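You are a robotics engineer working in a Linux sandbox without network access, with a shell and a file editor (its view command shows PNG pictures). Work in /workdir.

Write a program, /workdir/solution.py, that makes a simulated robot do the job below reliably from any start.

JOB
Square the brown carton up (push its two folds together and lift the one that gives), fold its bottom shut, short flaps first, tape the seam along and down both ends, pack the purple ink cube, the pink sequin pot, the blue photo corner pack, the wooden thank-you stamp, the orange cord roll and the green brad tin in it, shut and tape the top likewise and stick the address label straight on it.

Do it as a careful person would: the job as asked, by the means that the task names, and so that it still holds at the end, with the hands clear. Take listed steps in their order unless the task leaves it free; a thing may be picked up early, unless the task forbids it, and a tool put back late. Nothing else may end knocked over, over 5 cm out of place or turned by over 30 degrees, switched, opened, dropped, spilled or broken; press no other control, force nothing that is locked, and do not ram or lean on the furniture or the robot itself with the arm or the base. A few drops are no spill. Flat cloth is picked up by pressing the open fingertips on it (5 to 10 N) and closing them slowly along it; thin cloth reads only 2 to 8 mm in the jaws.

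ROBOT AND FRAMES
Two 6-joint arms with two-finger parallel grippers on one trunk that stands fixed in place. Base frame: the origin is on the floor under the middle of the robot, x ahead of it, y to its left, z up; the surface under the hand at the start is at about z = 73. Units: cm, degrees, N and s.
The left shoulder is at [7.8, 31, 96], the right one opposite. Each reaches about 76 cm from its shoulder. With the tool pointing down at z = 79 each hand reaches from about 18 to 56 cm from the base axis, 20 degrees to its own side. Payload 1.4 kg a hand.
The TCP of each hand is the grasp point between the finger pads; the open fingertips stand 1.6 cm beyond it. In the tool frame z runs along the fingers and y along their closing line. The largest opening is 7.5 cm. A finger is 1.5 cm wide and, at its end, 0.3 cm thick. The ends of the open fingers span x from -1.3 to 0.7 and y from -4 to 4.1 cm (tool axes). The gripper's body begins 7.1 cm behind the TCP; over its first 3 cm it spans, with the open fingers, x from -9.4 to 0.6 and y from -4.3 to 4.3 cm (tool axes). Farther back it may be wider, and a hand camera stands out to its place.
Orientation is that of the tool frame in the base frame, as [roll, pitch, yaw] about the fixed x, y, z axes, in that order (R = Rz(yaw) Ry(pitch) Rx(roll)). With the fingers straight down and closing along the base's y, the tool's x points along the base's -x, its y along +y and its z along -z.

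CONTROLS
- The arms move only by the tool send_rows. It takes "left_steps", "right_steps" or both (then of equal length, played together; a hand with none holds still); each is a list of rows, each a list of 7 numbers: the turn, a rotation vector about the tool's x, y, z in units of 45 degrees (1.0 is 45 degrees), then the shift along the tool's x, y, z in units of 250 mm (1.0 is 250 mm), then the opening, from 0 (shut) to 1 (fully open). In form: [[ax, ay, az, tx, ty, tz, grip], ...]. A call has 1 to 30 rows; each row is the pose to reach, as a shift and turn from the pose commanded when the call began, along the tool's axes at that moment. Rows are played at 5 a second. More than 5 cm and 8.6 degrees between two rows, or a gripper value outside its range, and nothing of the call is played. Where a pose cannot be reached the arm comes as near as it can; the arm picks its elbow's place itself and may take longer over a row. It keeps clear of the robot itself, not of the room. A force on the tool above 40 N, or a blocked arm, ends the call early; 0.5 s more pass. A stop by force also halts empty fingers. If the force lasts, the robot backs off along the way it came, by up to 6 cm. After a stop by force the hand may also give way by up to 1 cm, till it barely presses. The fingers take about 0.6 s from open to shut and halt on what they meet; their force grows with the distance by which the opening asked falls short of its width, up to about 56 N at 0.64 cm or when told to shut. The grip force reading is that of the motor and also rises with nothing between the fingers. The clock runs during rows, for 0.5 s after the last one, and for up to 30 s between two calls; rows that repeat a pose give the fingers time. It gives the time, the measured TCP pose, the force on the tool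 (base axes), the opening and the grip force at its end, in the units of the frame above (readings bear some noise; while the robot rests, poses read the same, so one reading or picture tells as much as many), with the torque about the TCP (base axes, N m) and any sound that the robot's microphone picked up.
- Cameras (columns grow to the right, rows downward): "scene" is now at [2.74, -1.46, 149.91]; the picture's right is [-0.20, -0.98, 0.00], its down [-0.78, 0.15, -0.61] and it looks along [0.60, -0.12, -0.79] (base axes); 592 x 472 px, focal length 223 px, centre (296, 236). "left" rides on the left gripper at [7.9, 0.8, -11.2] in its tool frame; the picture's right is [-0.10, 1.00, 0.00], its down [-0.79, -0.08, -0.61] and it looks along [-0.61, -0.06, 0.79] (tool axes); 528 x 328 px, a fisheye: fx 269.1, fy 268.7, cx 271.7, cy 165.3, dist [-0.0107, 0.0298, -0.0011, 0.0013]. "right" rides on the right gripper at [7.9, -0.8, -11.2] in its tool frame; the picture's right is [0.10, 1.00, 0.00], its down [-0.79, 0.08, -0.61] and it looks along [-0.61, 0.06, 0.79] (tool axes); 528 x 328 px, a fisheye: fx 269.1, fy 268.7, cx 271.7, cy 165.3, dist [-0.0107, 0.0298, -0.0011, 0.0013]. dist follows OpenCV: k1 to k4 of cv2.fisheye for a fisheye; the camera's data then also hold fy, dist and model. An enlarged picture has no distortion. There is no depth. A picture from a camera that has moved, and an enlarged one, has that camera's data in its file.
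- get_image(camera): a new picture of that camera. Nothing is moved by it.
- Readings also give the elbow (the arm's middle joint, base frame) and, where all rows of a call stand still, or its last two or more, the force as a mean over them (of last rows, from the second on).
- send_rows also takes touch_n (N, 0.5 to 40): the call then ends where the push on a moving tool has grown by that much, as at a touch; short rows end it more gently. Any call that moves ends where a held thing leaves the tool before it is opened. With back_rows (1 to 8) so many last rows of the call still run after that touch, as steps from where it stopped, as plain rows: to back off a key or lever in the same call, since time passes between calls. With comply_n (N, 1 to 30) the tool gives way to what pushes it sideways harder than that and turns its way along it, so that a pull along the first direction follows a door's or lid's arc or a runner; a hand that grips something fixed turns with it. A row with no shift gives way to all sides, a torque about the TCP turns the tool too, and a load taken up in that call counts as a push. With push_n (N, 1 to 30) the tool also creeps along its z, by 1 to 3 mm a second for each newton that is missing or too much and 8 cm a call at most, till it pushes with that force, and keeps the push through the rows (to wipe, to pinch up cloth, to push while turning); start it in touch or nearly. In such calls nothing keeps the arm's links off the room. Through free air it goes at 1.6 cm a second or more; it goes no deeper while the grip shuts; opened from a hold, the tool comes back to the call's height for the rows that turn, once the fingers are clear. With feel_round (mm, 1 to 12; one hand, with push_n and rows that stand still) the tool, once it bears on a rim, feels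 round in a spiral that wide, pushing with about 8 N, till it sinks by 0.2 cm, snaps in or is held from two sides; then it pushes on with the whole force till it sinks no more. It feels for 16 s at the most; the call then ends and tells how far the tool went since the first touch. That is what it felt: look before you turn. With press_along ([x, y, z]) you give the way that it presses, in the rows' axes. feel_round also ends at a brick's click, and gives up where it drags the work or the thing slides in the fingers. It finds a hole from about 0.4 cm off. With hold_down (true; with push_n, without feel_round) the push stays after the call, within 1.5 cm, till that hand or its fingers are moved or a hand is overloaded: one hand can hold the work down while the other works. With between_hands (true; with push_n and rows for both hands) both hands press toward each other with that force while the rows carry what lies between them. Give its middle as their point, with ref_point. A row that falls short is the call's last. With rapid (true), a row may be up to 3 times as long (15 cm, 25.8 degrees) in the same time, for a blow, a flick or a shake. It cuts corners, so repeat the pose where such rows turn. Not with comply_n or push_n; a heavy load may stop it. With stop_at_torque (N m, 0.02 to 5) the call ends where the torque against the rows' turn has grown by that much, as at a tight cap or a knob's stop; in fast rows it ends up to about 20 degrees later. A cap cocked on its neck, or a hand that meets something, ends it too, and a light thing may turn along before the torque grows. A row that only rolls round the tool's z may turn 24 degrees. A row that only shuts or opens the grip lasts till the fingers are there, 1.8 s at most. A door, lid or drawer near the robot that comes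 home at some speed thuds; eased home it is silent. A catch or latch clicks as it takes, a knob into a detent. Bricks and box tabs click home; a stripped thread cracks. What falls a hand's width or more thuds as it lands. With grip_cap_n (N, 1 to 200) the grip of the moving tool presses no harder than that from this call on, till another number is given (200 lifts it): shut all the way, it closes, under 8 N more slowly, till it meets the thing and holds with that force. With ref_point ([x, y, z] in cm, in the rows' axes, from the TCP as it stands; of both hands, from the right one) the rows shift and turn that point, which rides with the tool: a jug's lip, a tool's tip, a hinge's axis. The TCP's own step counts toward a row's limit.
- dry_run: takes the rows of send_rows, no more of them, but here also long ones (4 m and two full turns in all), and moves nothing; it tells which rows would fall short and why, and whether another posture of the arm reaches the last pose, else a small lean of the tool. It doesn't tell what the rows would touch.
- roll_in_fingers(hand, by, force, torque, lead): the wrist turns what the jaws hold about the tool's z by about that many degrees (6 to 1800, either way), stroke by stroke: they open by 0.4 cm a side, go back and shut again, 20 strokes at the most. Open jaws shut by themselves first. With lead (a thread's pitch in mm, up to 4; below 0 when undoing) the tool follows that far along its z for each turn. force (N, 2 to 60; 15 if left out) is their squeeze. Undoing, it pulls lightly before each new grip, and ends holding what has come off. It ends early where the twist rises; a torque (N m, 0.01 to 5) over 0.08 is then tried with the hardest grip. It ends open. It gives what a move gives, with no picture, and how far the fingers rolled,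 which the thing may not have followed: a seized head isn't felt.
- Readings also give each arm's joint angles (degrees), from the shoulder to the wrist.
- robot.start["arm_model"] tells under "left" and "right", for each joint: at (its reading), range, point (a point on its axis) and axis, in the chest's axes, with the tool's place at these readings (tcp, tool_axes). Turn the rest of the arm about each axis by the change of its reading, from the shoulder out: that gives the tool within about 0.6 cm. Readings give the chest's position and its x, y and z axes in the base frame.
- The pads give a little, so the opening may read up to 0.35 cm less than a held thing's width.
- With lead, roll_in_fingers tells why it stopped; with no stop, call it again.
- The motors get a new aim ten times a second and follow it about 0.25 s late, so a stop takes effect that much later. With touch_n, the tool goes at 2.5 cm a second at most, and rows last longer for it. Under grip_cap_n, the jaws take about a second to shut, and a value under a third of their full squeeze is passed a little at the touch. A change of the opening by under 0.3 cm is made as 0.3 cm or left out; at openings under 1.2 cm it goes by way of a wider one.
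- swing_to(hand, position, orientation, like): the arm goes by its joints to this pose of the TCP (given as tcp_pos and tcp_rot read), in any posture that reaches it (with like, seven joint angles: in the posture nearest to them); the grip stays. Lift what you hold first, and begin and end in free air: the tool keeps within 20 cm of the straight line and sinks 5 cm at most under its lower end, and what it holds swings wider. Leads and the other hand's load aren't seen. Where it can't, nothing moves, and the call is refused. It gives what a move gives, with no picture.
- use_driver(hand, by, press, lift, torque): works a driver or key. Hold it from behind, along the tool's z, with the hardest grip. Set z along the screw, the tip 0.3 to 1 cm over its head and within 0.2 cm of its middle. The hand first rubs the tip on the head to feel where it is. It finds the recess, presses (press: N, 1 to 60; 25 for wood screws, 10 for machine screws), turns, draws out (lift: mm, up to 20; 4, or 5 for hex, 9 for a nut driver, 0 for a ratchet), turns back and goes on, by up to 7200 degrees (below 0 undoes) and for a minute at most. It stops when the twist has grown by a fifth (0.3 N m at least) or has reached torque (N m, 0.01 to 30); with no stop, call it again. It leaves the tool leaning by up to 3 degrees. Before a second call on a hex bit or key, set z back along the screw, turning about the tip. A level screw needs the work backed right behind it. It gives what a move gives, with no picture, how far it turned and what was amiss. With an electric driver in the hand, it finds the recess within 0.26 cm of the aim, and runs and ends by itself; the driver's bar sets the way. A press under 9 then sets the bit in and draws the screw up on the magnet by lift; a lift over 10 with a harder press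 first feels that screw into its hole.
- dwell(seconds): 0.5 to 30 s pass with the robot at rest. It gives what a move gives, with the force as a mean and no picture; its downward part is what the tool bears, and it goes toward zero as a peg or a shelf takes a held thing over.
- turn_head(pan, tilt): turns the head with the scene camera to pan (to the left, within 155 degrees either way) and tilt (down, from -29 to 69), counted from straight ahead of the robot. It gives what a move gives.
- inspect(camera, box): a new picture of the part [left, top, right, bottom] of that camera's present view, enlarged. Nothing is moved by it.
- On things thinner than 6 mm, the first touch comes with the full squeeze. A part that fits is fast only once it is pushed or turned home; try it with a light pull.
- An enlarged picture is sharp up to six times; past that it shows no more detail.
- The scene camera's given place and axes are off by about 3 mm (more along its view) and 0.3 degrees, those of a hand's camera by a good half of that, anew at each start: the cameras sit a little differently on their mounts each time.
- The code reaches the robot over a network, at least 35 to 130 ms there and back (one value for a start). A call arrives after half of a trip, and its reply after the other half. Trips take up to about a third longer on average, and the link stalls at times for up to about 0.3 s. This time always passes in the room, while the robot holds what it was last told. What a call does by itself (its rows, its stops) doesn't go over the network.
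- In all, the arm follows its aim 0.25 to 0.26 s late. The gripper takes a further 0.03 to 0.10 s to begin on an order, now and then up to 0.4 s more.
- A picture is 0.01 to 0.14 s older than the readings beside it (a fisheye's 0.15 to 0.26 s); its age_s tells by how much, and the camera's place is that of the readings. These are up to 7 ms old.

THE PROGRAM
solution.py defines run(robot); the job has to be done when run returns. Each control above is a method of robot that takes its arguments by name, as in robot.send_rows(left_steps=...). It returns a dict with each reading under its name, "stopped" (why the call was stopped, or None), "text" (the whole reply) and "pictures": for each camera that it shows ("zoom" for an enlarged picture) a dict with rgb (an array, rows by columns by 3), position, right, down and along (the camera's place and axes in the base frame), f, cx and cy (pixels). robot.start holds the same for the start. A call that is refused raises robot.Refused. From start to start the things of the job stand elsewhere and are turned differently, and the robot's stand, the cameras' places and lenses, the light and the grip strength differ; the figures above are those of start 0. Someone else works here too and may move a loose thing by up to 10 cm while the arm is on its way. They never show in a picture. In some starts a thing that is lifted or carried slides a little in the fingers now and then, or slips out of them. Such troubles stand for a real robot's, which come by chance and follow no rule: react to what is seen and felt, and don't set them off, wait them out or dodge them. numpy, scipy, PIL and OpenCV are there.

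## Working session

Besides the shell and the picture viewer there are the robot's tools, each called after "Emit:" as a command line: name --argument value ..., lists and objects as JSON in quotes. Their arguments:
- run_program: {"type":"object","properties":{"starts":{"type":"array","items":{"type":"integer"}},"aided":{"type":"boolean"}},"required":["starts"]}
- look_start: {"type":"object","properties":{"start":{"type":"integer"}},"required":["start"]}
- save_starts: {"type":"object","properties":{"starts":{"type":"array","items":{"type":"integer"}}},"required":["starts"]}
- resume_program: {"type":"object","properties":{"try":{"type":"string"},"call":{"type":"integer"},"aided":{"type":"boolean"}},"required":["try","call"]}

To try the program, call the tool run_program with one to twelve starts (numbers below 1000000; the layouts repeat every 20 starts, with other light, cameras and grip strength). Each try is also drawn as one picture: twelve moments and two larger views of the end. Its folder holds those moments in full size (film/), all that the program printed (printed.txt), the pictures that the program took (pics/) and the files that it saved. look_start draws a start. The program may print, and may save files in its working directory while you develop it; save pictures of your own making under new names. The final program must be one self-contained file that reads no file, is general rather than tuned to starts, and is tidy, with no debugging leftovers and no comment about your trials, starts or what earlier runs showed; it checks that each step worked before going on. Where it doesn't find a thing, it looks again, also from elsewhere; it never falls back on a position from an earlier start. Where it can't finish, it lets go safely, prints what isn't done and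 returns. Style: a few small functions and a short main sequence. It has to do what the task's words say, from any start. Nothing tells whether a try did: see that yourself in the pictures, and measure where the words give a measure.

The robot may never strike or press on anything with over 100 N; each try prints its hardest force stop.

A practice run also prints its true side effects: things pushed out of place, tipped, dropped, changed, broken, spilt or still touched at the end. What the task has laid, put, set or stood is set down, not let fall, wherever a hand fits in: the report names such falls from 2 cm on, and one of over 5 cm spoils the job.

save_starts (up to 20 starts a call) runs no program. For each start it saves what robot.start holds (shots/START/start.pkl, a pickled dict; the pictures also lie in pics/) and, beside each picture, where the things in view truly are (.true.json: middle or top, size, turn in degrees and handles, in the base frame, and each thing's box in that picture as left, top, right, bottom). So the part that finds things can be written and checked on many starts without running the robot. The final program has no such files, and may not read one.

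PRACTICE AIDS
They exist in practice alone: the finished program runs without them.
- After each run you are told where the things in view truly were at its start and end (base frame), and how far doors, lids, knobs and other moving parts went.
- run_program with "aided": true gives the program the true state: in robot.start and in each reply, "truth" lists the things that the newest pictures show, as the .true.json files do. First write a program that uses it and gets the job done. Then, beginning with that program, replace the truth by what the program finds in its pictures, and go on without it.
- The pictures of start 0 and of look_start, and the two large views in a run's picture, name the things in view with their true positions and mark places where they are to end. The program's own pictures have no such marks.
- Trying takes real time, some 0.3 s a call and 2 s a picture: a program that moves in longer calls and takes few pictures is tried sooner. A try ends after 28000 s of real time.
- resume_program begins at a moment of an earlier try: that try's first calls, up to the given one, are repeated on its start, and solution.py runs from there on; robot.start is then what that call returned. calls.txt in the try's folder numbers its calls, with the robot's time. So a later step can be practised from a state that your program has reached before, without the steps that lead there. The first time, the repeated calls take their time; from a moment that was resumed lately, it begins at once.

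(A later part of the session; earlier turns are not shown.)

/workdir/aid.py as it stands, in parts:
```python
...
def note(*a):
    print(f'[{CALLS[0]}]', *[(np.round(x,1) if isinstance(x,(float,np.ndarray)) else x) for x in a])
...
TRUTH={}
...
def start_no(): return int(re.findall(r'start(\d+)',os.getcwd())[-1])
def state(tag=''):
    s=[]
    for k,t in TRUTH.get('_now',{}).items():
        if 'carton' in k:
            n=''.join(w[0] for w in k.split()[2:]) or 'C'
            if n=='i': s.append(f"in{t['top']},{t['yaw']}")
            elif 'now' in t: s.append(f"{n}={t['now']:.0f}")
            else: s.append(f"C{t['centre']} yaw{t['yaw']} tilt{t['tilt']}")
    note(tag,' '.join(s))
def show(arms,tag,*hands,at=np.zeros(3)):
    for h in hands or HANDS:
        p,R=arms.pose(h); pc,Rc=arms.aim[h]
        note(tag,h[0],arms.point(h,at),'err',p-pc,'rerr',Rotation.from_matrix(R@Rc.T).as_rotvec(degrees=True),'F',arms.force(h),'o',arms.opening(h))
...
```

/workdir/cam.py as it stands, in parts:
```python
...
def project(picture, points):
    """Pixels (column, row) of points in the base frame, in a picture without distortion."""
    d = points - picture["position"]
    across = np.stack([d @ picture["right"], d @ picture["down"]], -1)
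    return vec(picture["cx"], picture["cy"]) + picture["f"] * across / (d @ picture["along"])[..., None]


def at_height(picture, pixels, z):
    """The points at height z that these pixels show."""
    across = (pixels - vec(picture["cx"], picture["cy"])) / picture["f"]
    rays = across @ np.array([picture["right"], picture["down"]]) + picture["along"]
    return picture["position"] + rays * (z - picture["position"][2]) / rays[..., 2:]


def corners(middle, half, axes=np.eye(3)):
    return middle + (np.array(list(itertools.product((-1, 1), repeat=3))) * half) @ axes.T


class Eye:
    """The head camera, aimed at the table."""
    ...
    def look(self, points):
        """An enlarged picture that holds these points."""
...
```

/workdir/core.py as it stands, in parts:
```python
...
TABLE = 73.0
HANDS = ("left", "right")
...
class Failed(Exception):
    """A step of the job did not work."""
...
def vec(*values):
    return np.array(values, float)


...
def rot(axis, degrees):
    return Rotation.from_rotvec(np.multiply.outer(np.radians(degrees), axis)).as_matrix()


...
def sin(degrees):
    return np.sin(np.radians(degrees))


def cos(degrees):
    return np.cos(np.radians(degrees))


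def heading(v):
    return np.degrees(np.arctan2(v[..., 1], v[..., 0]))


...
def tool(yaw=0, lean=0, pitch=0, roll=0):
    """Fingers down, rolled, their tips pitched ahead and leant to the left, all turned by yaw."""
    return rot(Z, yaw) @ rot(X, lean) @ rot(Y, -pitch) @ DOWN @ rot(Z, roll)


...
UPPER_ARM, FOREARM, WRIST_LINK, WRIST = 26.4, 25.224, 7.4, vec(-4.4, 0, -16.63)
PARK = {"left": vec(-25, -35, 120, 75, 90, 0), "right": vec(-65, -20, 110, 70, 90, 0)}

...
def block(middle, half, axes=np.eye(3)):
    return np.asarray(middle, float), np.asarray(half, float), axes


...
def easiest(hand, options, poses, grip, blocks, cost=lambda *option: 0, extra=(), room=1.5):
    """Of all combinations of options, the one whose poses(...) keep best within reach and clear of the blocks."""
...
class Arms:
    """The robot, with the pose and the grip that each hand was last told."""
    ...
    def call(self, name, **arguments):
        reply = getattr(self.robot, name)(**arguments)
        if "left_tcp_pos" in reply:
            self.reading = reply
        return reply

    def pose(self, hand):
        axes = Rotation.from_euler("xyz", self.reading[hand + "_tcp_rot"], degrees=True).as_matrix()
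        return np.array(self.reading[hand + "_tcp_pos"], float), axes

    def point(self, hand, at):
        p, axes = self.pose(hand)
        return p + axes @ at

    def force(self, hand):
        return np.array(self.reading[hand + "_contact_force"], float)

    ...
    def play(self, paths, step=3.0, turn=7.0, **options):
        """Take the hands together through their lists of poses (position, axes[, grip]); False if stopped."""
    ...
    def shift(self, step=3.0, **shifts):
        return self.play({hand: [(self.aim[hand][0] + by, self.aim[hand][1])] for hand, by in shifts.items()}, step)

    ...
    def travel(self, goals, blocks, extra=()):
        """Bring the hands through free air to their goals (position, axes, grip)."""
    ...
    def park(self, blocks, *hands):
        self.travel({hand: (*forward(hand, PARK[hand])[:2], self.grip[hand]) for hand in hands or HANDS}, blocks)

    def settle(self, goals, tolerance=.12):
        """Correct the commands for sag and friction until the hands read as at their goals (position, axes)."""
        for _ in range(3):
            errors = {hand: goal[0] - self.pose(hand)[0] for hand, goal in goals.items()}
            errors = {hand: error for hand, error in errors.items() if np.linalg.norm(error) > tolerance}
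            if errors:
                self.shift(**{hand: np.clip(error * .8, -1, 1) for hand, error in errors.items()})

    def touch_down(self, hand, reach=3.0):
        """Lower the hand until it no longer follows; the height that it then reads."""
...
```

View /workdir/pics/m.png

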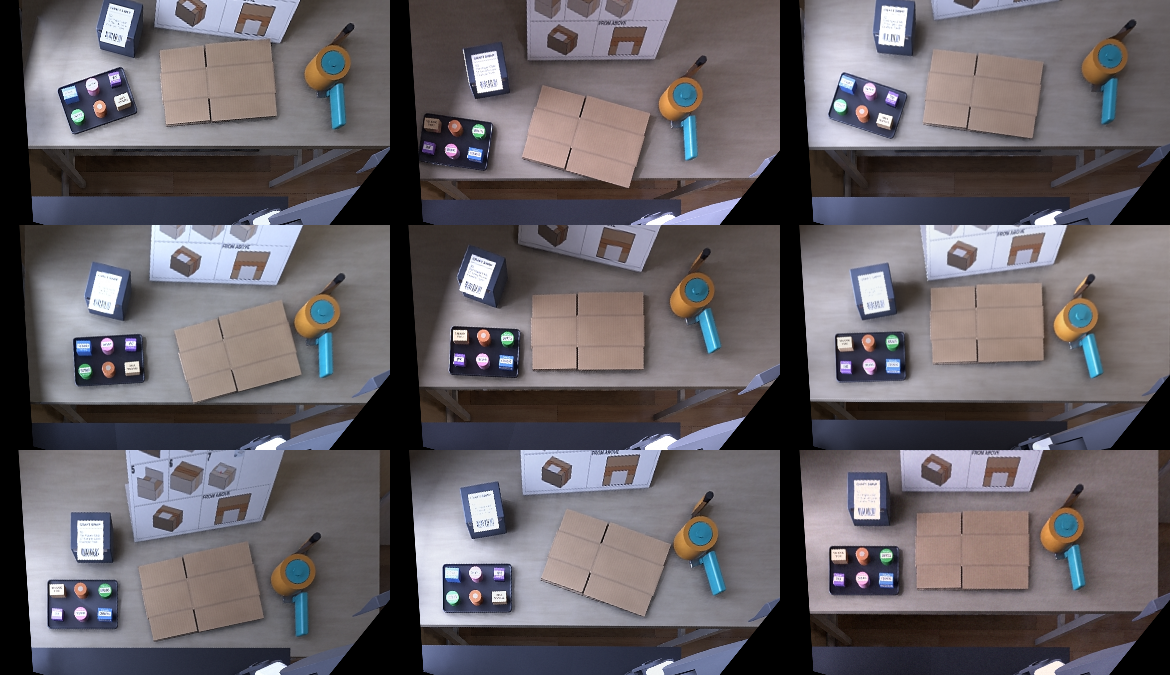

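```bash
cd /workdir; cat > see.py <<'E'
from cam import *


# ---------------------------------------------------------------- finding things

def shades(picture):
    """Images of log brightness, warmth (red over blue) and greenness."""
    red, green, blue = np.log(cv2.GaussianBlur(picture["rgb"].astype(np.float32), (0, 0), .8) + 4).transpose(2, 0, 1)
    return green, red - blue, green - (red + blue) / 2


def sample(image, pixels):
    return ndimage.map_coordinates(image, np.moveaxis(pixels[..., ::-1], -1, 0), order=1, mode="nearest")


def search(score, guess, spread, first=4000, rounds=12):
    """The parameters near guess with the best score(parameters, coarseness), and that score."""
    random = np.random.default_rng(0)
    tried = guess + random.uniform(-1, 1, (first, len(guess))) * spread
    for coarseness in np.geomspace(1, .12, rounds):
        scores = score(tried, coarseness)
        best = tried[np.argsort(-scores)[:20]]
        width = np.minimum(best.std(0), np.asarray(spread) * .2) + np.asarray(spread) * .01 * coarseness
        others = best[random.integers(0, 20, 300) * random.integers(0, 2, 300)]
        tried = np.concatenate([best, others + random.normal(size=others.shape) * width * random.random((300, 1)) * 2])
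    return best[0], scores.max()


def find_rectangle(picture, image, z, half, guess, spread, sides=(0, 1, 2, 3), band=1.6, first=12000):
    """(x, y, yaw) of a level rectangle that is higher in the image than its surroundings by 1, and how well it fits."""
    outward = np.repeat(vec(-X, Y, X, -Y)[list(sides)], 12, 0)
    outline = (outward + np.cross(Z, outward) * np.tile(np.linspace(-.9, .9, 12), len(sides))[:, None]) * (*half, 0)

    def score(poses, coarseness):
        places = np.column_stack([poses[:, :2], np.full(len(poses), z)])[:, None]
        inner, outer = (sample(image, project(picture, places + (outline + s * band * coarseness * outward)
                                              @ rot(Z, -poses[:, 2]))) for s in (-1, 1))
        return np.tanh(inner - outer).mean(1)

    return search(score, guess, spread, first)


def blobs(mask, least):
    """The pixels (column, row) of each connected part of the mask, the largest first."""
    labels, count = ndimage.label(ndimage.binary_opening(mask))
    sizes = np.bincount(labels.ravel(), minlength=2)[1:]
    return [np.argwhere(labels == i + 1)[:, ::-1].astype(float) for i in np.argsort(-sizes) if sizes[i] >= least]


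def find_gun(picture):
    """Origin and axes of the tape gun on the table, from its teal hub and handle."""
    _, warmth, greenness = shades(picture)
    scale = picture["f"] / np.linalg.norm(at_height(picture, vec(296, 236), TABLE) - picture["position"])
    parts = blobs((warmth < -.55) & (greenness > .12), 6 * scale ** 2)
    for handle, hub in itertools.permutations(parts[:5], 2):
        outlines = [cv2.convexHull(at_height(picture, part, z)[:, :2].astype(np.float32))
                    for part, z in ((handle, TABLE + 3.0), (hub, TABLE + 5.4))]
        (middle, size, _), (centre, width, _) = (cv2.minAreaRect(outline) for outline in outlines)
        span = vec(*centre, 0) - vec(*middle, 0)
        if max(size) > 12 and 5 < min(width) <= max(width) < 9 and 11 < np.linalg.norm(span) < 15:
            axes = rot(Z, heading(span) - 11.4)
            return vec(*centre, TABLE) - axes @ vec(3.7, .85, 0), axes
    raise Failed("the tape gun is not in view")


def find_label(picture, guess, spread):
    """Middle and axes of the label on its feeder; x runs along the label, away from its free end."""
    (x, y, yaw), fit = find_rectangle(picture, shades(picture)[0] / .6, TABLE + 7.5, (5.7, 3.8), guess, spread, band=.9)
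    if fit < .55:
        raise Failed("the label is not in view")
    return vec(x, y, TABLE + 7.5), rot(Z, yaw)


class Room:
    """The table and the things round the carton."""

    def __init__(self, picture):
        light, warmth, _ = shades(picture)
        grid = np.stack(np.meshgrid(np.arange(15, 60, .25), np.arange(-70, 30), [TABLE], indexing="ij"), -1)[:, :, 0]
        profile = np.median(sample(light, project(picture, grid)), 1)
        self.edge = 15.5 + np.argmax(profile[4:] - profile[:-4]) / 4
        usual = np.percentile(sample(warmth, project(picture, grid[grid[:, 0, 0] > self.edge])), 40)
        self.gun = find_gun(picture)
        self.label = find_label(picture, vec(self.edge + 28, 12, 0), (14, 18, 35))
        (x, y, yaw), _ = find_rectangle(picture, -light / .6, TABLE + .8, (7.9, 11.6), vec(self.edge + 13, 16, 0), (12, 18, 35))
        self.tray = block((x, y, TABLE), (7.9, 11.6, 1), rot(Z, yaw))
        coolness = np.maximum(usual + .03 - warmth, 0) / .12
        (x, y, yaw), _ = find_rectangle(picture, coolness, TABLE, (2, 18), vec(self.edge + 42, -18, 0), (12, 22, 30), (0, 0, 0, 1, 3), 1.2)
        self.card = block(vec(x, y, TABLE + 14) + rot(Z, yaw) @ vec(5, 0, 0), (5, 18, 15), rot(Z, yaw) @ rot(Y, 8))
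        self.flat = find_rectangle(picture, warmth / .15, TABLE + .9, (12.6, 18.4), vec(self.edge + 18, -24, 0), (14, 18, 45))
E
cat > v1.py <<'E'
from aid import *
from see import *
import glob,time,sys
ims=[]
for f in sorted(glob.glob('runs/028*/survey.pkl')):
    d=pickle.load(open(f,'rb')); T=d['truth']; p=d['pics']['table']; t0=time.time()
    r=Room(p); im=p['rgb'].copy()
    def draw(c,half,R):
        uv=project(p,c+np.array([[-1,-1,0],[1,-1,0],[1,1,0],[-1,1,0]])*(*half[:2],0)@R.T); cv2.polylines(im,[(uv*8).astype(np.int32)],True,(0,255,0),1,cv2.LINE_AA,3)
    draw(r.tray[0]+.8*Z,r.tray[1],r.tray[2]); draw(r.label[0],(5.7,3.8),r.label[1]); draw(r.card[0]*(1,1,0)+73*Z,r.card[1],rot(Z,heading(r.card[2][:,0]))); draw(vec(r.edge,-20,73),(0,50),np.eye(3)); draw(vec(*r.flat[0][:2],73.9),(12.6,18.4),rot(Z,r.flat[0][2]))
    ims.append(im[:340])
    t=T['brown carton inside']; c=np.array(t['top'])+rot(Z,t['yaw']+90)@vec(4.5,-7.5,0)
    g=find_gun(d['pics']['gun']); l=find_label(d['pics']['label'],vec(*r.label[0][:2],heading(r.label[1][:,0])),(2,2,8))
    s=f"{f[5:15]} {time.time()-t0:.1f}s edge {r.edge} card {r.card[0][:2].round()} flat {r.flat[0]-vec(*c[:2],t['yaw']+90)} {r.flat[1]:.2f} label {(l[0]-T['address label']['centre'])[:2]} {heading(l[1][:,0])-T['address label']['yaw']-90:.1f} gun {g[0][:2]} {heading(g[1][:,0]):.1f} {heading(r.gun[1][:,0]):.1f}"
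    if 'teal tape gun' in T: s+=f" {T['teal tape gun']['centre']} {T['teal tape gun']['yaw']}"
    print(s)
cv2.imwrite('pics/m.png',cv2.resize(np.vstack([np.hstack(ims[i:i+3]) for i in (0,3,6)])[...,::-1],None,fx=.7,fy=.7,interpolation=cv2.INTER_AREA))
E
python3 v1.py
```

```text
Traceback (most recent call last):
  File "/workdir/v1.py", line 7, in <module>
    r=Room(p); im=p['rgb'].copy()
  File "/workdir/see.py", line 84, in __init__
    self.label = find_label(picture, vec(self.edge + 28, 12, 0), (14, 18, 35))
                 ~~~~~~~~~~^^^^^^^^^^^^^^^^^^^^^^^^^^^^^^^^^^^^^^^^^^^^^^^^^^^
  File "/workdir/see.py", line 70, in find_label
    raise Failed("the label is not in view")
core.Failed: the label is not in view
```

View /workdir/pics/m.png

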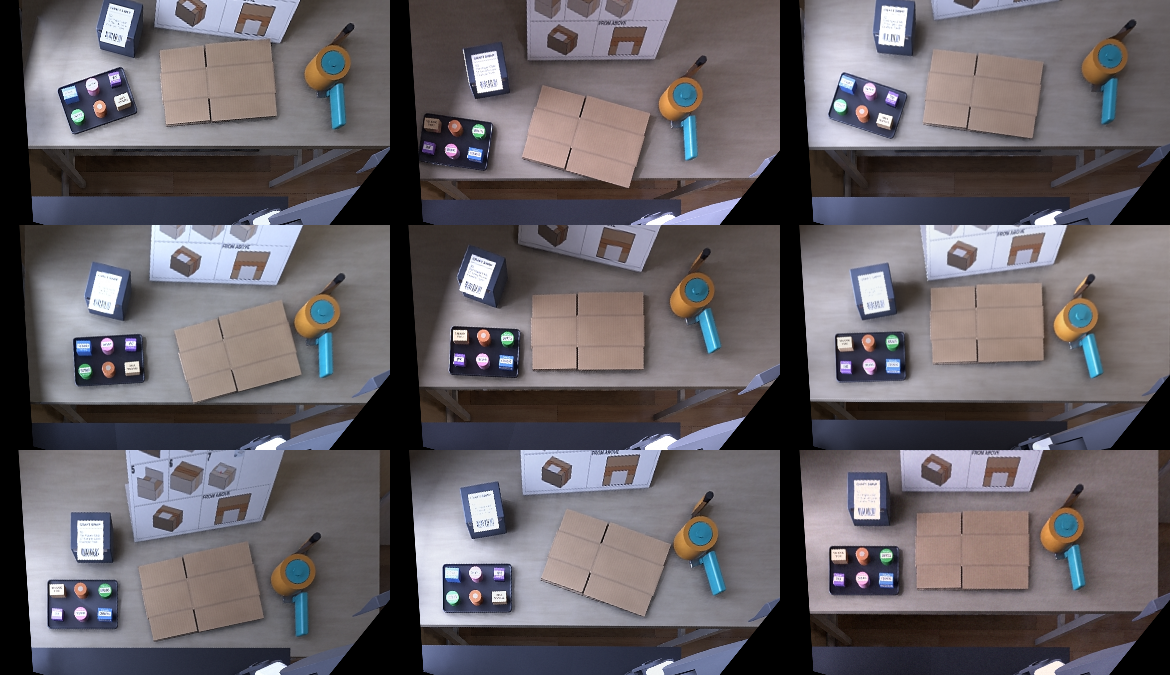

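```bash
cd /workdir; sed -i 's/    return best\[0\], scores.max()/    return best[0], score(best[:1], .5)[0]/; s/np.geomspace(1, .12, rounds)/np.geomspace(1, .15, rounds)/' see.py; python3 v1.py
```

```text
028_start0 0.7s edge 36.25 card [ 80. -25.] flat [0.07 0.28 0.27] 0.85 label [0.19 0.42] -0.3 gun [ 55.77 -62.58] 1.7 2.8
028_start1 0.7s edge 25.0 card [ 72. -19.] flat [-0.51 -0.16  1.33] 0.57 label [-0.6  -0.18] 0.0 gun [ 45.82 -50.88] 2.4 2.4 [46.5, -50.6, 75.9] 3.0
028_start2 0.7s edge 36.0 card [ 87. -23.] flat [-0.15 -0.18  0.18] 0.86 label [-0.2  -0.16] 0.4 gun [ 57.7  -61.24] -5.3 -4.6
028_start3 0.7s edge 25.25 card [ 72. -23.] flat [-0.54 -0.32  0.09] 0.81 label [-0.3  -0.35] -0.5 gun [ 48.29 -59.17] -0.2 0.4
028_start4 0.7s edge 29.75 card [ 80. -23.] flat [-0.34 -0.78  0.24] 0.73 label [-0.28 -0.4 ] -0.2 gun [ 55.27 -55.19] 13.3 16.3
028_start5 0.7s edge 25.75 card [ 75. -21.] flat [ 0.24 -0.51 -0.3 ] 0.66 label [0.7  0.17] -0.7 gun [ 47.35 -53.1 ] 11.5 12.7 [47.4, -53.7, 75.9] 14.0
028_start6 0.7s edge 19.0 card [ 64. -16.] flat [-0.03  0.15  0.03] 0.83 label [0.33 0.44] -0.1 gun [ 37.56 -51.49] -0.3 2.0 [37.5, -51.3, 75.9] 1.0
028_start7 0.7s edge 26.0 card [77. -7.] flat [ 0.01 -0.99 -0.05] 0.85 label [ 0.3  -1.13] -0.2 gun [ 49.6  -56.39] 14.0 17.8
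028_start8 0.7s edge 29.75 card [ 78. -14.] flat [0.02 0.04 0.33] 0.76 label [0.3  0.04] -0.0 gun [ 52.03 -48.49] 8.4 9.7
028_start9 0.6s edge 31.5 card [ 84. -15.] flat [ 0.41 -0.52 -0.1 ] 0.83 label [ 0.7  -0.24] -0.5 gun [ 51.2  -56.91] -1.8 -1.2
```

View /workdir/pics/m.png

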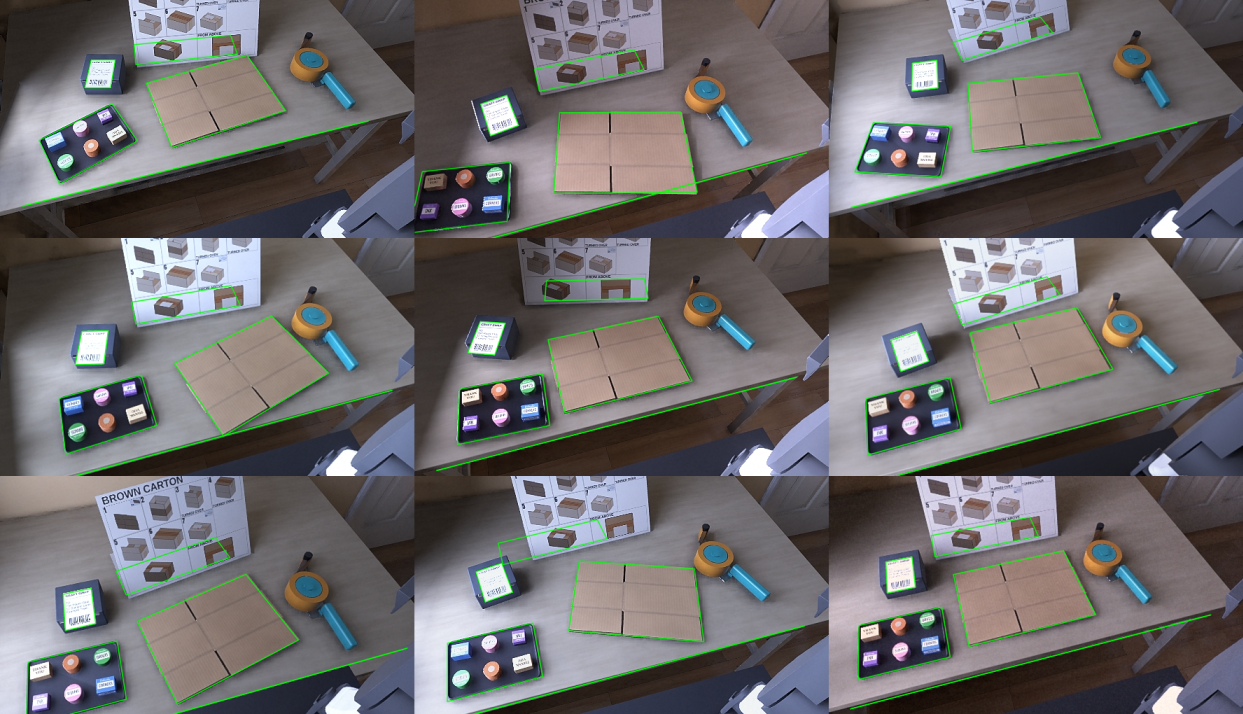

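```bash
cd /workdir; python3 - <<'E'
s=open('see.py').read()
s=s.replace("self.edge = 15.5 + np.argmax","self.edge = 16.3 + np.argmax")
s=s.replace("(2, 18), vec(self.edge + 42","(2, 21), vec(self.edge + 42").replace("(5, 18, 15)","(5, 23, 15)")
s=s.replace('''        self.flat = find_rectangle(picture, warmth / .15, TABLE + .9, (12.6, 18.4), vec(self.edge + 18, -24, 0), (14, 18, 45))
''','''        self.flat = find_rectangle(picture, warmth / .15, TABLE + .9, (12.6, 18.4), vec(self.edge + 18, -24, 0), (14, 18, 45))
        self.packed = False

    def blocks(self):
        """What the arms have to keep clear of, but for the carton."""
        (label, along), (tray, half, across) = self.label, self.tray
        things = [block((self.edge + 50, 0, TABLE - 10), (51, 100, 10)), block((0, 0, 84), (16.5, 45, 5)),
                  block((80, 66, 100), (50, 20, 50)), self.card,
                  block(label + along @ vec(2.6, 0, -3.8), (5.9, 6, 3.8), along), block(label, (5.7, 3.8, .1), along),
                  self.tray, block(tray, (6.1, 10, 1 if self.packed else 3.4), across)]
        if self.gun:
            origin, axes = self.gun
            things += [block(origin + axes @ vec(3.7, .85, 2.7), (5, 2.1, 2.8), axes @ rot(Z, a)) for a in (0, 45, 90, 135)]
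            things += [block(origin + axes @ vec(-8.9, -1.7, 2.9), (6.5, 1.2, 1.7), axes),
                       block(origin + axes @ vec(12, -2.5, 2.8), (4.5, 1.5, 2.8), axes @ rot(Z, -55))]
        return things
''')
open('see.py','w').write(s)
s=open('core.py').read()
s=s.replace('"left": vec(-25, -35','"left": vec(-10, -35')
open('core.py','w').write(s)
E
cat > box.py <<'E'
from see import *


# ---------------------------------------------------------------- the carton

LONG, WIDE, HIGH, FLAP, CARD = 22.0, 15.0, 10.1, 7.5, .35


class Carton:
    """The carton on the table: x runs away from the robot, y along its long walls, z up from the table."""

    def __init__(self, x, y, yaw, turns=0, angle=90.0):
        self.foot, self.yaw, self.axes = vec(x, y, TABLE), yaw, rot(Z, yaw)
        self.turns, self.angle = turns, angle

    def at(self, x, y, z):
        return self.foot + self.axes @ vec(x, y, z)

    def box(self, low, high):
        low, high = vec(*low), vec(*high)
        return block(self.at(*(low + high) / 2), (high - low) / 2, self.axes)
E
cat > job.py <<'E'
from box import *


# ---------------------------------------------------------------- squaring the carton up

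CORNER = vec(.5, 0, 1.6)
PAD = vec(.5, -3.75, 1.6)


def placed(point, axes, at):
    """The tool pose that puts the tool's point `at` on this point."""
    return point - axes @ at, axes


def fold(angle, inward=0.0):
    """Where the right fold is, from the middle of the lowest wall, when the walls stand at this angle."""
    return vec(0, -LONG / 2 - (WIDE - inward) * cos(angle), CARD + (WIDE - inward) * sin(angle))


def hold_height(arms, hand, height):
    for _ in range(3):
        error = height - arms.pose(hand)[0][2]
        if abs(error) > .07:
            arms.shift(**{hand: error * Z})


def take_folds(job, carton):
    """Stand a fingertip on the table beside each fold of the flat carton."""
    arms, blocks = job.arms, job.room.blocks()
    flat = carton.box((-12.6, -26, 0), (12.6, 11, 1.2))

    def left(x, lean, pitch, twist):
        axes = tool(carton.yaw + twist, -lean, pitch)
        return [placed(carton.at(x, y, 0), axes, CORNER) for y in (12.6, 10.3)]

    def right(pitch, twist):
        axes = tool(carton.yaw + twist, 20, pitch)
        return [placed(carton.at(x, 0, 0) + carton.axes @ shift, axes, PAD) for shift in (-27.6 * Y, fold(90), fold(145))]

    x, *rest = easiest("left", ((0, -2, -3.5), (35, 28), (20, 30, 40, 50), (0, -12, 12, 24)), left, 0, blocks,
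                       lambda x, lean, pitch, twist: abs(twist) / 3 - x - lean + abs(pitch - 30) / 5, room=2)
    goals = {"left": (*left(x, *rest)[0], 0)}
    goals["right"] = (*right(*easiest("right", ((20, 30, 40), (0, -12, 12)), right, 1, blocks,
                                      lambda pitch, twist: pitch / 3 + abs(twist)))[0], 1)
    arms.travel({hand: (p + 5 * Z, axes, grip) for hand, (p, axes, grip) in goals.items()}, blocks + [flat])
    arms.play({hand: [(p + 1.3 * Z, axes)] for hand, (p, axes, _) in goals.items()}, 2)
    arms.settle({hand: (p + 1.1 * Z, axes) for hand, (p, axes, _) in goals.items()}, .3)
    return x, {hand: arms.touch_down(hand) for hand in HANDS}


def pop_open(job, carton, floor, level):
    """Push the folds together at the height of their hinges and lift the right one; whether it gave."""
    arms, along = job.arms, carton.axes @ Y
    arms.shift(left=(floor["left"] + .35 - arms.aim["left"][0][2]) * Z, right=(floor["right"] + level - arms.aim["right"][0][2]) * Z)
    hold_height(arms, "right", floor["right"] + level)
    arms.shift(1, left=-2.4 * along, right=.8 * along)
    arms.shift(left=-.6 * Z)
    start, axes = arms.aim["right"]

    def pushing(angle, by):
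        return start + carton.axes @ (fold(angle) - fold(2)) + by * along, axes

    path = [pushing(2, 2), pushing(2, 4.5)] + [pushing(angle, 4.5) for angle in range(10, 51, 8)]
    arms.play({"right": path}, 1.5)
    for angle in (56, 62, 68, None):
        span = np.linalg.norm(arms.point("right", PAD) - arms.point("left", CORNER))
        note("span", span, arms.force("right")); state()
        if span < 35:
            return pushing
        if angle:
            path.append(pushing(angle, 4.5))
            arms.play({"right": path[-1:]}, 1.5)
    arms.play({"right": path[::-1] + [pushing(2, -1.5)]}, 1.5)
    return None


def lean_over(job, carton, start, end):
    """With a fingertip bearing on the top of the lying carton, lean its walls from start to end and let them back."""
    arms = job.arms
    p, axes = arms.aim["right"]

    def arc(first, last):
        return [(p + carton.axes @ (fold(angle) - fold(start)), axes) for angle in np.linspace(first, last, 9)]

    arms.play({"right": arc(start, end)})
    arms.call("dwell", seconds=20)
    show(arms, "over", "right", at=PAD); state()
    arms.play({"right": arc(end, 92)})
    state()
    arms.shift(.5, right=1.5 * Z)
    arms.shift(right=4 * Z)


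def square_up(job):
    arms = job.arms
    carton = job.find_carton(0)
    x, floor = take_folds(job, carton)
    pushing = pop_open(job, carton, floor, .72)
    if not pushing:
        raise Failed("the carton does not open")
    along = carton.axes @ Y
    slide = np.clip(carton.at(0, 11, 0)[1] + 12, 0, 10)
    arms.play({"right": [pushing(66, 1.8)], "left": [(arms.aim["left"][0] + .8 * Z, arms.aim["left"][1])]}, 1.5)
    show(arms, "66", at=PAD); state()
    foot, axes = arms.aim["left"]
    paths = {"left": [], "right": []}
    for t in np.linspace(0, 1, 9)[1:]:
        p, turned = pushing(66 + 32 * t, 1.8 - .6 * t)
        paths["right"].append((p - slide * t * along - .3 * t * Z, turned))
        paths["left"].append((foot - slide * t * along, axes))
    arms.play(paths)
    show(arms, "98", at=PAD); state()
    arms.shift(right=-.4 * Z)
    show(arms, "press", at=PAD); state()
    arms.shift(left=axes @ vec(0, 0, -8) + 6 * Z)
    state()
    arms.park(job.room.blocks() + [carton.box((-13, -22, 0), (13, 14 - slide, 16))], "left")
    state()
    lean_over(job, carton, 98, 143)
    state()
E
cat >> aid.py <<'E'
def true_carton(turns,carton_class):
    T=TRUTH['_now']
    if turns==0:
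        t=T['brown carton inside']; C=rot(Z,t['yaw']+90); o=np.array(t['top'])+C@[4.5,0,0]
        return carton_class(o[0],o[1],t['yaw']+90,0,wall_angle())
def wall_angle():
    T=TRUTH['_now']
    for k in ('left','right'):
        if f'brown carton {k} wall' in T: return T[f'brown carton {k} wall']['now']
    return 180-T['brown carton back wall']['now']
E
cat > t1.py <<'E'
from job import *
class Job:
    def __init__(s,robot):
        s.arms=Arms(robot); s.arms.park([block((50,0,63),(100,100,20))]); s.eye=Eye(s.arms)
        s.room=Room(s.eye.look(corners(vec(48,-15,73),(32,55,0))))
    def find_carton(s,turns): return true_carton(turns,Carton)
def run(robot):
    job=Job(robot); square_up(job)
    c=job.find_carton(0); job.arms.park(job.room.blocks()+[c.box((-13,-12,0),(13,12,16))],'right'); job.eye.look(corners(c.at(0,0,8),(15,16,9))); state()
E
cat > mk.sh <<'E'
#!/bin/bash
cat core.py aid.py cam.py see.py box.py job.py "$@" | grep -v '^from \(base\|dev\|col\|core\|aid\|cam\|see\|job\|box\) import' > /workdir/solution.py; cd /workdir; python3 -c "import solution"
E
./mk.sh t1.py
```

```text
(no output)
```

Emit:
run_program --starts '[1]' --aided true

```text
start 1: the program ran to its end; ended at 73 s after 33 calls; force stops 1, the hardest at 40 N; side effects: none; picture: runs/029_start1/film.png
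truly, at the start (base frame, cm): brown carton middle [41.7, -12.7, 73.2], turned -106.0 degrees; purple ink cube middle [35.2, 30.9, 74.6], turned -102.0 degrees; brown carton inside top [37.4, -11.5, 80.8], turned -106.0 degrees; pink sequin pot middle [34.1, 23.4, 74.8], turned -97.0 degrees; blue photo corner pack middle [33.0, 15.9, 74.7], turned -101.0 degrees; wooden thank-you stamp middle [42.7, 29.8, 74.7], turned -96.0 degrees; orange cord roll middle [41.6, 22.3, 74.9], turned -100.0 degrees; green brad tin middle [40.5, 14.8, 74.5], turned -95.0 degrees; address label middle [55.6, 11.2, 80.5], turned -80.0 degrees; brown carton left bottom flap middle [34.5, -7.0, 73.8], turned to 0.0 degrees (shut 90.0, open 0.0); brown carton front bottom flap middle [33.2, -10.2, 73.2], turned to 0.0 degrees (shut 90.0, open 0.0); brown carton left wall middle [42.7, -9.3, 73.8], turned to 2.0 degrees (shut 90.0, open 0.0); brown carton back bottom flap middle [29.0, -24.6, 74.1], turned to 0.0 degrees (shut 90.0, open 0.0); supplies tray middle [37.9, 22.8, 73.5], turned -98.0 degrees; brown carton back wall middle [37.5, -27.1, 74.1], turned to 178.0 degrees (shut 90.0, open 0.0); brown carton left top flap middle [50.8, -11.7, 73.8], turned to 0.0 degrees (shut 90.0, open 0.0)
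truly, at the end (base frame, cm): brown carton middle [38.9, -9.1, 73.2], turned -99.0 degrees; purple ink cube middle [35.2, 30.9, 74.6], turned -102.0 degrees; brown carton inside top [34.4, -8.4, 80.8], turned -99.0 degrees; pink sequin pot middle [34.1, 23.4, 74.8], turned -97.0 degrees; blue photo corner pack middle [33.0, 15.9, 74.7], turned -101.0 degrees; wooden thank-you stamp middle [42.7, 29.8, 74.7], turned -96.0 degrees; orange cord roll middle [41.6, 22.3, 74.9], turned -100.0 degrees; green brad tin middle [40.5, 14.8, 74.5], turned -95.0 degrees; address label middle [55.6, 11.2, 80.5], turned -80.0 degrees; supplies tray middle [37.9, 22.8, 73.5], turned -98.0 degrees; brown carton right bottom flap middle [27.8, -25.8, 75.6], turned to 0.7 degrees (shut 90.0, open 0.0); brown carton back bottom flap middle [28.0, -21.8, 78.3], turned to 0.0 degrees (shut 90.0, open 0.0); brown carton right wall middle [36.1, -27.1, 75.6], turned to 18.4 degrees (shut 90.0, open 0.0); brown carton back wall middle [36.7, -23.2, 78.3], turned to 161.6 degrees (shut 90.0, open 0.0); teal tape gun middle [46.5, -50.6, 75.9], turned 3.0 degrees
truly, parts that move: brown carton left bottom flap turns from 90 (shut) to 0 (open) degrees: 0 at the start, 0 to 0.1 on the way, 0.1 at the end; brown carton front bottom flap turns from 90 (shut) to 0 (open) degrees: 0 at the start, 0 to 0.4 on the way, 0.4 at the end; brown carton left wall turns from 90 (shut) to 0 (open) degrees: 2 at the start, 2 to 69.7 on the way, 18.4 at the end; brown carton back bottom flap turns from 90 (shut) to 0 (open) degrees: 0 at the start, 0 to 0 on the way, 0 at the end; brown carton back wall turns from 90 (shut) to 0 (open) degrees: 178 at the start, 110.3 to 178 on the way, 161.6 at the end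; brown carton left top flap turns from 90 (shut) to 0 (open) degrees: 0 at the start, 0 to 0.1 on the way, 0.1 at the end; window handle turns from 0 (shut) to 90 (open) degrees: 0 at the start, 0 to 0 on the way, 0 at the end; brown carton back top flap turns from 90 (shut) to 0 (open) degrees: 0 at the start, 0 to 0 on the way, -0 at the end
t left (-3.5, 35, 40, 0) margin 48.0 gap 2.1
[4] easiest right (20, 0) margin 29.0 gap 1.1
[18] span 35.5 [ -6.3 -18.9   3.8]
[18]  C[41.9, -12.3, 76.8] yaw-106.0 tilt16 in[38.4, -9.1, 84.3],-106.0 lw=2 bw=178 bbf=0 lbf=0 fbf=0 ltf=0 btf=0
[19] span 35.4 [ -6.6 -20.1   4.4]
[19]  C[41.9, -12.2, 77.1] yaw-106.0 tilt18 in[38.4, -8.7, 84.5],-106.0 lw=2 bw=178 bbf=0 lbf=0 fbf=0 ltf=0 btf=0
[20] span 35.4 [ -6.9 -21.3   6.1]
[20]  C[41.8, -12.1, 77.3] yaw-107.0 tilt19 in[38.4, -8.5, 84.7],-107.0 lw=4 bw=176 bbf=0 lbf=0 fbf=0 ltf=0 btf=0
[21] span 29.7 [-5.6 -7.5 14.9]
[21]  C[41.8, -12.7, 73.6] yaw-106.0 tilt2 in[37.5, -11.8, 81.3],-106.0 lw=70 bw=110 bbf=0 lbf=0 fbf=0 ltf=0 btf=-0
[22] 66 l [40.8 -4.8 75.8] err [ 0.4  0.4 -0.3] rerr [ 1.1 -0.4  1.2] F [ 2.8  2.2 -2.1] o 0.0
[22] 66 r [ 33.4 -28.3  86.6] err [-0.5 -0.9 -0.3] rerr [-3.3  1.3 -0.6] F [-0.1 -2.4  3.7] o 7.5
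[22]  C[41.8, -12.6, 73.6] yaw-105.0 tilt2 in[37.4, -11.7, 81.3],-105.0 lw=65 bw=115 lbf=0 bbf=0 fbf=0 ltf=0 btf=-0
[23] STOPPED stopped in row 3 (left hand): the force on the tool passed its limit at 40 N (the readings are from after the stop); the commanded pose is now the measured one
[23] 98 l [40.7 -5.1 75.7] err [0. 0. 0.] rerr [0. 0. 0.] F [0.6 0.3 0.7] o 0.0
[23] 98 r [ 33.4 -29.   86.8] err [0. 0. 0.] rerr [0. 0. 0.] F [-0.1 -2.3  1.5] o 7.5
[23]  C[41.6, -13.0, 73.6] yaw-105.0 tilt2 in[37.4, -12.1, 81.4],-105.0 lw=64 bw=116 lbf=0 bbf=0 fbf=0 ltf=0 btf=-0
[24] press l [40.7 -5.1 75.7] err [ 0.  0. -0.] rerr [0. 0. 0.] F [-1.4  1.   1.4] o 0.0
[24] press r [ 33.2 -29.1  86.3] err [-0.2 -0.1 -0.1] rerr [-0.7  0.5 -0.2] F [ 0.  -3.   4.3] o 7.5
[24]  C[41.6, -13.0, 73.6] yaw-105.0 tilt2 in[37.3, -12.2, 81.3],-105.0 lw=64 bw=116 lbf=0 bbf=0 fbf=0 ltf=0 btf=-0
[25]  C[38.9, -9.1, 73.2] yaw-99.0 tilt0 in[34.4, -8.4, 80.8],-99.0 bw=162 bbf=0 lw=18 lbf=0 btf=-0 ltf=0 fbf=0
[26]  C[38.9, -9.1, 73.2] yaw-99.0 tilt0 in[34.4, -8.4, 80.8],-99.0 bw=162 bbf=0 btf=-0 fbf=0 lw=18 lbf=0 ftf=1
[28] over r [ 35.9 -18.7  80.9] err [-0.3  0.7  0.4] rerr [1.4 0.3 0.6] F [ 0.6 -0.7  0. ] o 7.5
[28]  C[38.9, -9.1, 73.2] yaw-99.0 tilt0 in[34.4, -8.4, 80.8],-99.0 bw=162 bbf=0 lw=18 btf=-0 fbf=0 lbf=0 ftf=1
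[29]  C[38.9, -9.1, 73.2] yaw-99.0 tilt0 in[34.4, -8.4, 80.8],-99.0 bw=162 bbf=0 btf=-0 fbf=0 lw=18 lbf=0 ftf=1
[31]  C[38.9, -9.1, 73.2] yaw-99.0 tilt0 in[34.4, -8.4, 80.8],-99.0 bw=162 bbf=0 btf=-0 fbf=0 lw=18 lbf=0 ftf=1
[33]  C[38.9, -9.1, 73.2] yaw-99.0 tilt0 in[34.4, -8.4, 80.8],-99.0 rbf=1 bbf=0 bw=162
```

```bash
cd /workdir; python3 - <<'E'
s=open('job.py').read()
a=s.index('def pop_open'); b=s.index('def lean_over')
s=s[:a]+'''def pop_open(job, carton, floor, level):
    """Push the folds together at the height of their hinges and lift the right one; whether it gave."""
    arms, along = job.arms, carton.axes @ Y
    arms.shift(left=(floor["left"] + .45 - arms.aim["left"][0][2]) * Z, right=(floor["right"] + level - arms.aim["right"][0][2]) * Z)
    arms.shift(1, left=-1.8 * along, right=.3 * along)
    arms.shift(left=-.7 * Z)
    hold_height(arms, "right", floor["right"] + level)

    def lag():
        p, axes = arms.aim["right"]
        return (p + axes @ PAD - arms.point("right", PAD)) @ along

    free = lag()
    for _ in range(10):
        arms.shift(right=.5 * along)
        note("lag", lag() - free, arms.pose("right")[0][2] - floor["right"], arms.force("right"))
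        if lag() - free > .6:
            break
    start, axes = arms.aim["right"]

    def pushing(angle, by):
        return start + carton.axes @ (fold(angle) - fold(2)) + by * along, axes

    path = [pushing(angle, np.interp(angle, (2, 17, 45), (0, 5, 2.5))) for angle in range(5, 57, 4)]
    for pose in path:
        arms.play({"right": [pose]}, 1.5)
        note(wall_angle(), TRUTH["brown carton inside"]["top"][2], arms.force("right"), arms.point("right", PAD)[2])
    for angle in (60, 66, None):
        span = np.linalg.norm(arms.point("right", PAD) - arms.point("left", CORNER))
        note("span", span, arms.force("right"))
        if span < 34.5:
            return pushing
        if angle:
            path.append(pushing(angle, 2.5))
            arms.play({"right": path[-1:]}, 1.5)
    arms.play({"right": path[::-1] + [pushing(2, -2.5)]}, 1.5)
    return None


'''+s[b:]
s=s.replace('tool(carton.yaw + twist, 20, pitch)','tool(carton.yaw + twist, 16, pitch)')
s=s.replace('pushing(66, 1.8)], "left": [(arms.aim["left"][0] + .8 * Z','pushing(66, .8)], "left": [(arms.aim["left"][0] + 2 * Z')
s=s.replace('pushing(66 + 32 * t, 1.8 - .6 * t)','pushing(66 + 32 * t, .8 - .4 * t)')
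s=s.replace('''    arms.play(paths)
''','''    arms.play(paths)
    arms.shift(left=-1.2 * Z)
''')
s=s.replace('show(arms, "66", at=PAD)','show(arms, "66", "right", at=PAD)').replace('show(arms, "98", at=PAD)','show(arms, "98", "right", at=PAD)').replace('show(arms, "press", at=PAD)','show(arms, "press", "right", at=PAD)')
open('job.py','w').write(s)
s=open('aid.py').read()
a=s.index('def state'); b=s.index('def show')
s=s[:a]+'''def state(tag=''):
    s=[]
    for k,t in TRUTH.get('_now',{}).items():
        if 'carton' in k:
            n=''.join(w[0] for w in k.split()[2:]) or 'C'
            if n=='i': pass
            elif 'now' in t:
                if abs(t['now'])>1.5 and n not in('bw','rw'): s.append(f"{n}={t['now']:.0f}")
            else: s.append(f"C{t['centre']} yaw{t['yaw']:.0f} tilt{t['tilt']}")
    note(tag,' '.join(s))
'''+s[b:]
open('aid.py','w').write(s)
E
./mk.sh t1.py
```

```text
(no output)
```

Emit:
run_program --starts '[1]' --aided true

```text
start 1: the program ran to its end; ended at 79 s after 47 calls; force stops 0; side effects: none; picture: runs/030_start1/film.png
truly, at the start (base frame, cm): brown carton middle [41.7, -12.7, 73.2], turned -106.0 degrees; purple ink cube middle [35.2, 30.9, 74.6], turned -102.0 degrees; brown carton inside top [37.4, -11.5, 80.8], turned -106.0 degrees; pink sequin pot middle [34.1, 23.4, 74.8], turned -97.0 degrees; blue photo corner pack middle [33.0, 15.9, 74.7], turned -101.0 degrees; wooden thank-you stamp middle [42.7, 29.8, 74.7], turned -96.0 degrees; orange cord roll middle [41.6, 22.3, 74.9], turned -100.0 degrees; green brad tin middle [40.5, 14.8, 74.5], turned -95.0 degrees; address label middle [55.6, 11.2, 80.5], turned -80.0 degrees; brown carton left bottom flap middle [34.5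, -7.0, 73.8], turned to 0.0 degrees (shut 90.0, open 0.0); brown carton front bottom flap middle [33.2, -10.2, 73.2], turned to 0.0 degrees (shut 90.0, open 0.0); brown carton left wall middle [42.7, -9.3, 73.8], turned to 2.0 degrees (shut 90.0, open 0.0); brown carton back bottom flap middle [29.0, -24.6, 74.1], turned to 0.0 degrees (shut 90.0, open 0.0); supplies tray middle [37.9, 22.8, 73.5], turned -98.0 degrees; brown carton back wall middle [37.5, -27.1, 74.1], turned to 178.0 degrees (shut 90.0, open 0.0); brown carton left top flap middle [50.8, -11.7, 73.8], turned to 0.0 degrees (shut 90.0, open 0.0)
truly, at the end (base frame, cm): brown carton middle [43.3, -10.8, 73.2], turned -109.0 degrees; purple ink cube middle [35.2, 30.9, 74.6], turned -102.0 degrees; brown carton inside top [39.1, -9.4, 80.8], turned -109.0 degrees; pink sequin pot middle [34.1, 23.4, 74.8], turned -97.0 degrees; blue photo corner pack middle [33.0, 15.9, 74.7], turned -101.0 degrees; wooden thank-you stamp middle [42.7, 29.8, 74.7], turned -96.0 degrees; orange cord roll middle [41.6, 22.3, 74.9], turned -100.0 degrees; green brad tin middle [40.5, 14.8, 74.5], turned -95.0 degrees; address label middle [55.6, 11.2, 80.5], turned -80.0 degrees; supplies tray middle [37.9, 22.8, 73.5], turned -98.0 degrees; brown carton right bottom flap middle [29.2, -25.5, 73.4], turned to -0.1 degrees (shut 90.0, open 0.0); brown carton back bottom flap middle [30.0, -22.1, 74.1], turned to 0.1 degrees (shut 90.0, open 0.0); brown carton right wall middle [37.2, -28.3, 73.4], turned to 2.0 degrees (shut 90.0, open 0.0); teal tape gun middle [46.5, -50.6, 75.9], turned 3.0 degrees; brown carton left bottom flap middle [36.4, -4.7, 73.8], turned to 0.0 degrees (shut 90.0, open 0.0); brown carton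 back wall middle [38.4, -25.0, 74.1], turned to 178.0 degrees (shut 90.0, open 0.0)
truly, parts that move: brown carton left bottom flap turns from 90 (shut) to 0 (open) degrees: 0 at the start, 0 to 0 on the way, 0 at the end; brown carton front bottom flap turns from 90 (shut) to 0 (open) degrees: 0 at the start, 0 to 0 on the way, 0 at the end; brown carton left wall turns from 90 (shut) to 0 (open) degrees: 2 at the start, 2 to 2.1 on the way, 2 at the end; brown carton back bottom flap turns from 90 (shut) to 0 (open) degrees: 0 at the start, 0 to 0.1 on the way, 0.1 at the end; brown carton back wall turns from 90 (shut) to 0 (open) degrees: 178 at the start, 178 to 178 on the way, 178 at the end; brown carton left top flap turns from 90 (shut) to 0 (open) degrees: 0 at the start, 0 to 0 on the way, 0 at the end; window handle turns from 0 (shut) to 90 (open) degrees: 0 at the start, 0 to 0 on the way, 0 at the end; brown carton back top flap turns from 90 (shut) to 0 (open) degrees: 0 at the start, 0 to 0.1 on the way, 0.1 at the end
[4] easiest left (-3.5, 35, 40, 0) margin 48.0 gap 2.1
[4] easiest right (20, 0) margin 28.0 gap 1.3
[18] lag 0.0 0.8 [ 0.1 -1.6 -0.6]
[19] lag 0.0 0.8 [-0.4 -1.4 -0.4]
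[20] lag 0.2 0.8 [-0.4 -1.9 -0.7]
[21] lag 0.7 0.7 [ 0.5 -2.1 -0.2]
[22] 2.0 81.0 [-2.4 -4.5 -1.8] 74.1
[23] 2.1 81.3 [-1.6 -7.1 -0.9] 75.0
[24] 2.1 81.6 [-2.6 -6.2 -2.3] 76.0
[25] 2.0 80.8 [ 0.1  0.4 -0.9] 77.2
[26] 2.0 80.8 [ 0.  -0.6 -0.6] 78.1
[27] 2.0 80.8 [ 0.  -1.  -1.1] 79.1
[28] 2.0 80.8 [ 1.   0.4 -0.5] 80.1
[29] 2.0 80.8 [ 0.7  0.  -0.1] 81.1
[30] 2.0 80.8 [ 0.  -1.1 -2. ] 81.9
[31] 2.0 80.8 [ 0.4 -0.3 -0.6] 82.7
[32] 2.0 80.8 [-0.8 -0.9 -1.4] 83.4
[33] 2.0 80.8 [-0.8  0.  -1.7] 84.1
[34] 2.0 80.8 [ 0.2 -0.1 -0.8] 84.7
[34] span 29.2 [ 0.2 -0.1 -0.8]
[35] 66 r [ 34.1 -26.8  86.5] err [ 0.   0.  -0.2] rerr [ 0.  -0.2  0.3] F [-1.  -0.8 -0.6] o 7.5
[35]  C[43.3, -10.8, 73.2] yaw-109 tilt0 lw=2
[37] 98 r [ 33.6 -28.8  87.5] err [ 0.1 -0.1 -0. ] rerr [-0.2 -0.1 -0.3] F [2.  0.4 0. ] o 7.5
[37]  C[43.3, -10.8, 73.2] yaw-109 tilt0 lw=2
[38] press r [ 33.5 -28.9  87.2] err [ 0.  -0.1  0.1] rerr [-0.3 -0.  -0.4] F [0.  0.6 0.1] o 7.5
[38]  C[43.3, -10.8, 73.2] yaw-109 tilt0 lw=2
[39]  C[43.3, -10.8, 73.2] yaw-109 tilt0 lw=2
[40]  C[43.3, -10.8, 73.2] yaw-109 tilt0 lw=2
[42] over r [ 36.1 -19.3  81.3] err [-0.1 -0.   0. ] rerr [-0.1  0.   0.3] F [-0.4 -0.1  1.3] o 7.5
[42]  C[43.3, -10.8, 73.2] yaw-109 tilt0 lw=2
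[43]  C[43.3, -10.8, 73.2] yaw-109 tilt0 lw=2
[45]  C[43.3, -10.8, 73.2] yaw-109 tilt0 lw=2
[47]  C[43.3, -10.8, 73.2] yaw-109 tilt0
```

```bash
cd /workdir; cat runs/030_start1/calls.txt | sed -n 5,26p | tr '\n' ';'; cat > t2.py <<'E'
from job import *
def run(robot):
    arms=Arms(robot)
    whole=arms.call("get_image",camera="scene")["pictures"]["scene"]
    eye=Eye.__new__(Eye); eye.arms=arms; eye.whole=whole
    for h,at in (('left',CORNER),('right',PAD)):
        P=arms.point(h,at); note(h,P,arms.force(h)); eye.look(corners(P,(1,1,1)))
        arms.call('get_image',camera=h)
    state()
E
./mk.sh t2.py
```

```text
5 13.5 s send_rows;6 14.5 s send_rows;7 15.2 s send_rows;8 16.0 s send_rows;9 16.7 s send_rows;10 17.5 s send_rows;11 18.2 s send_rows;12 19.0 s send_rows;13 19.8 s send_rows;14 20.5 s send_rows;15 21.3 s send_rows;16 22.3 s send_rows;17 23.0 s send_rows;18 23.8 s send_rows;19 24.5 s send_rows;20 25.3 s send_rows;21 26.1 s send_rows;22 26.8 s send_rows;23 27.8 s send_rows;24 28.7 s send_rows;25 29.7 s send_rows;26 30.4 s send_rows;
```

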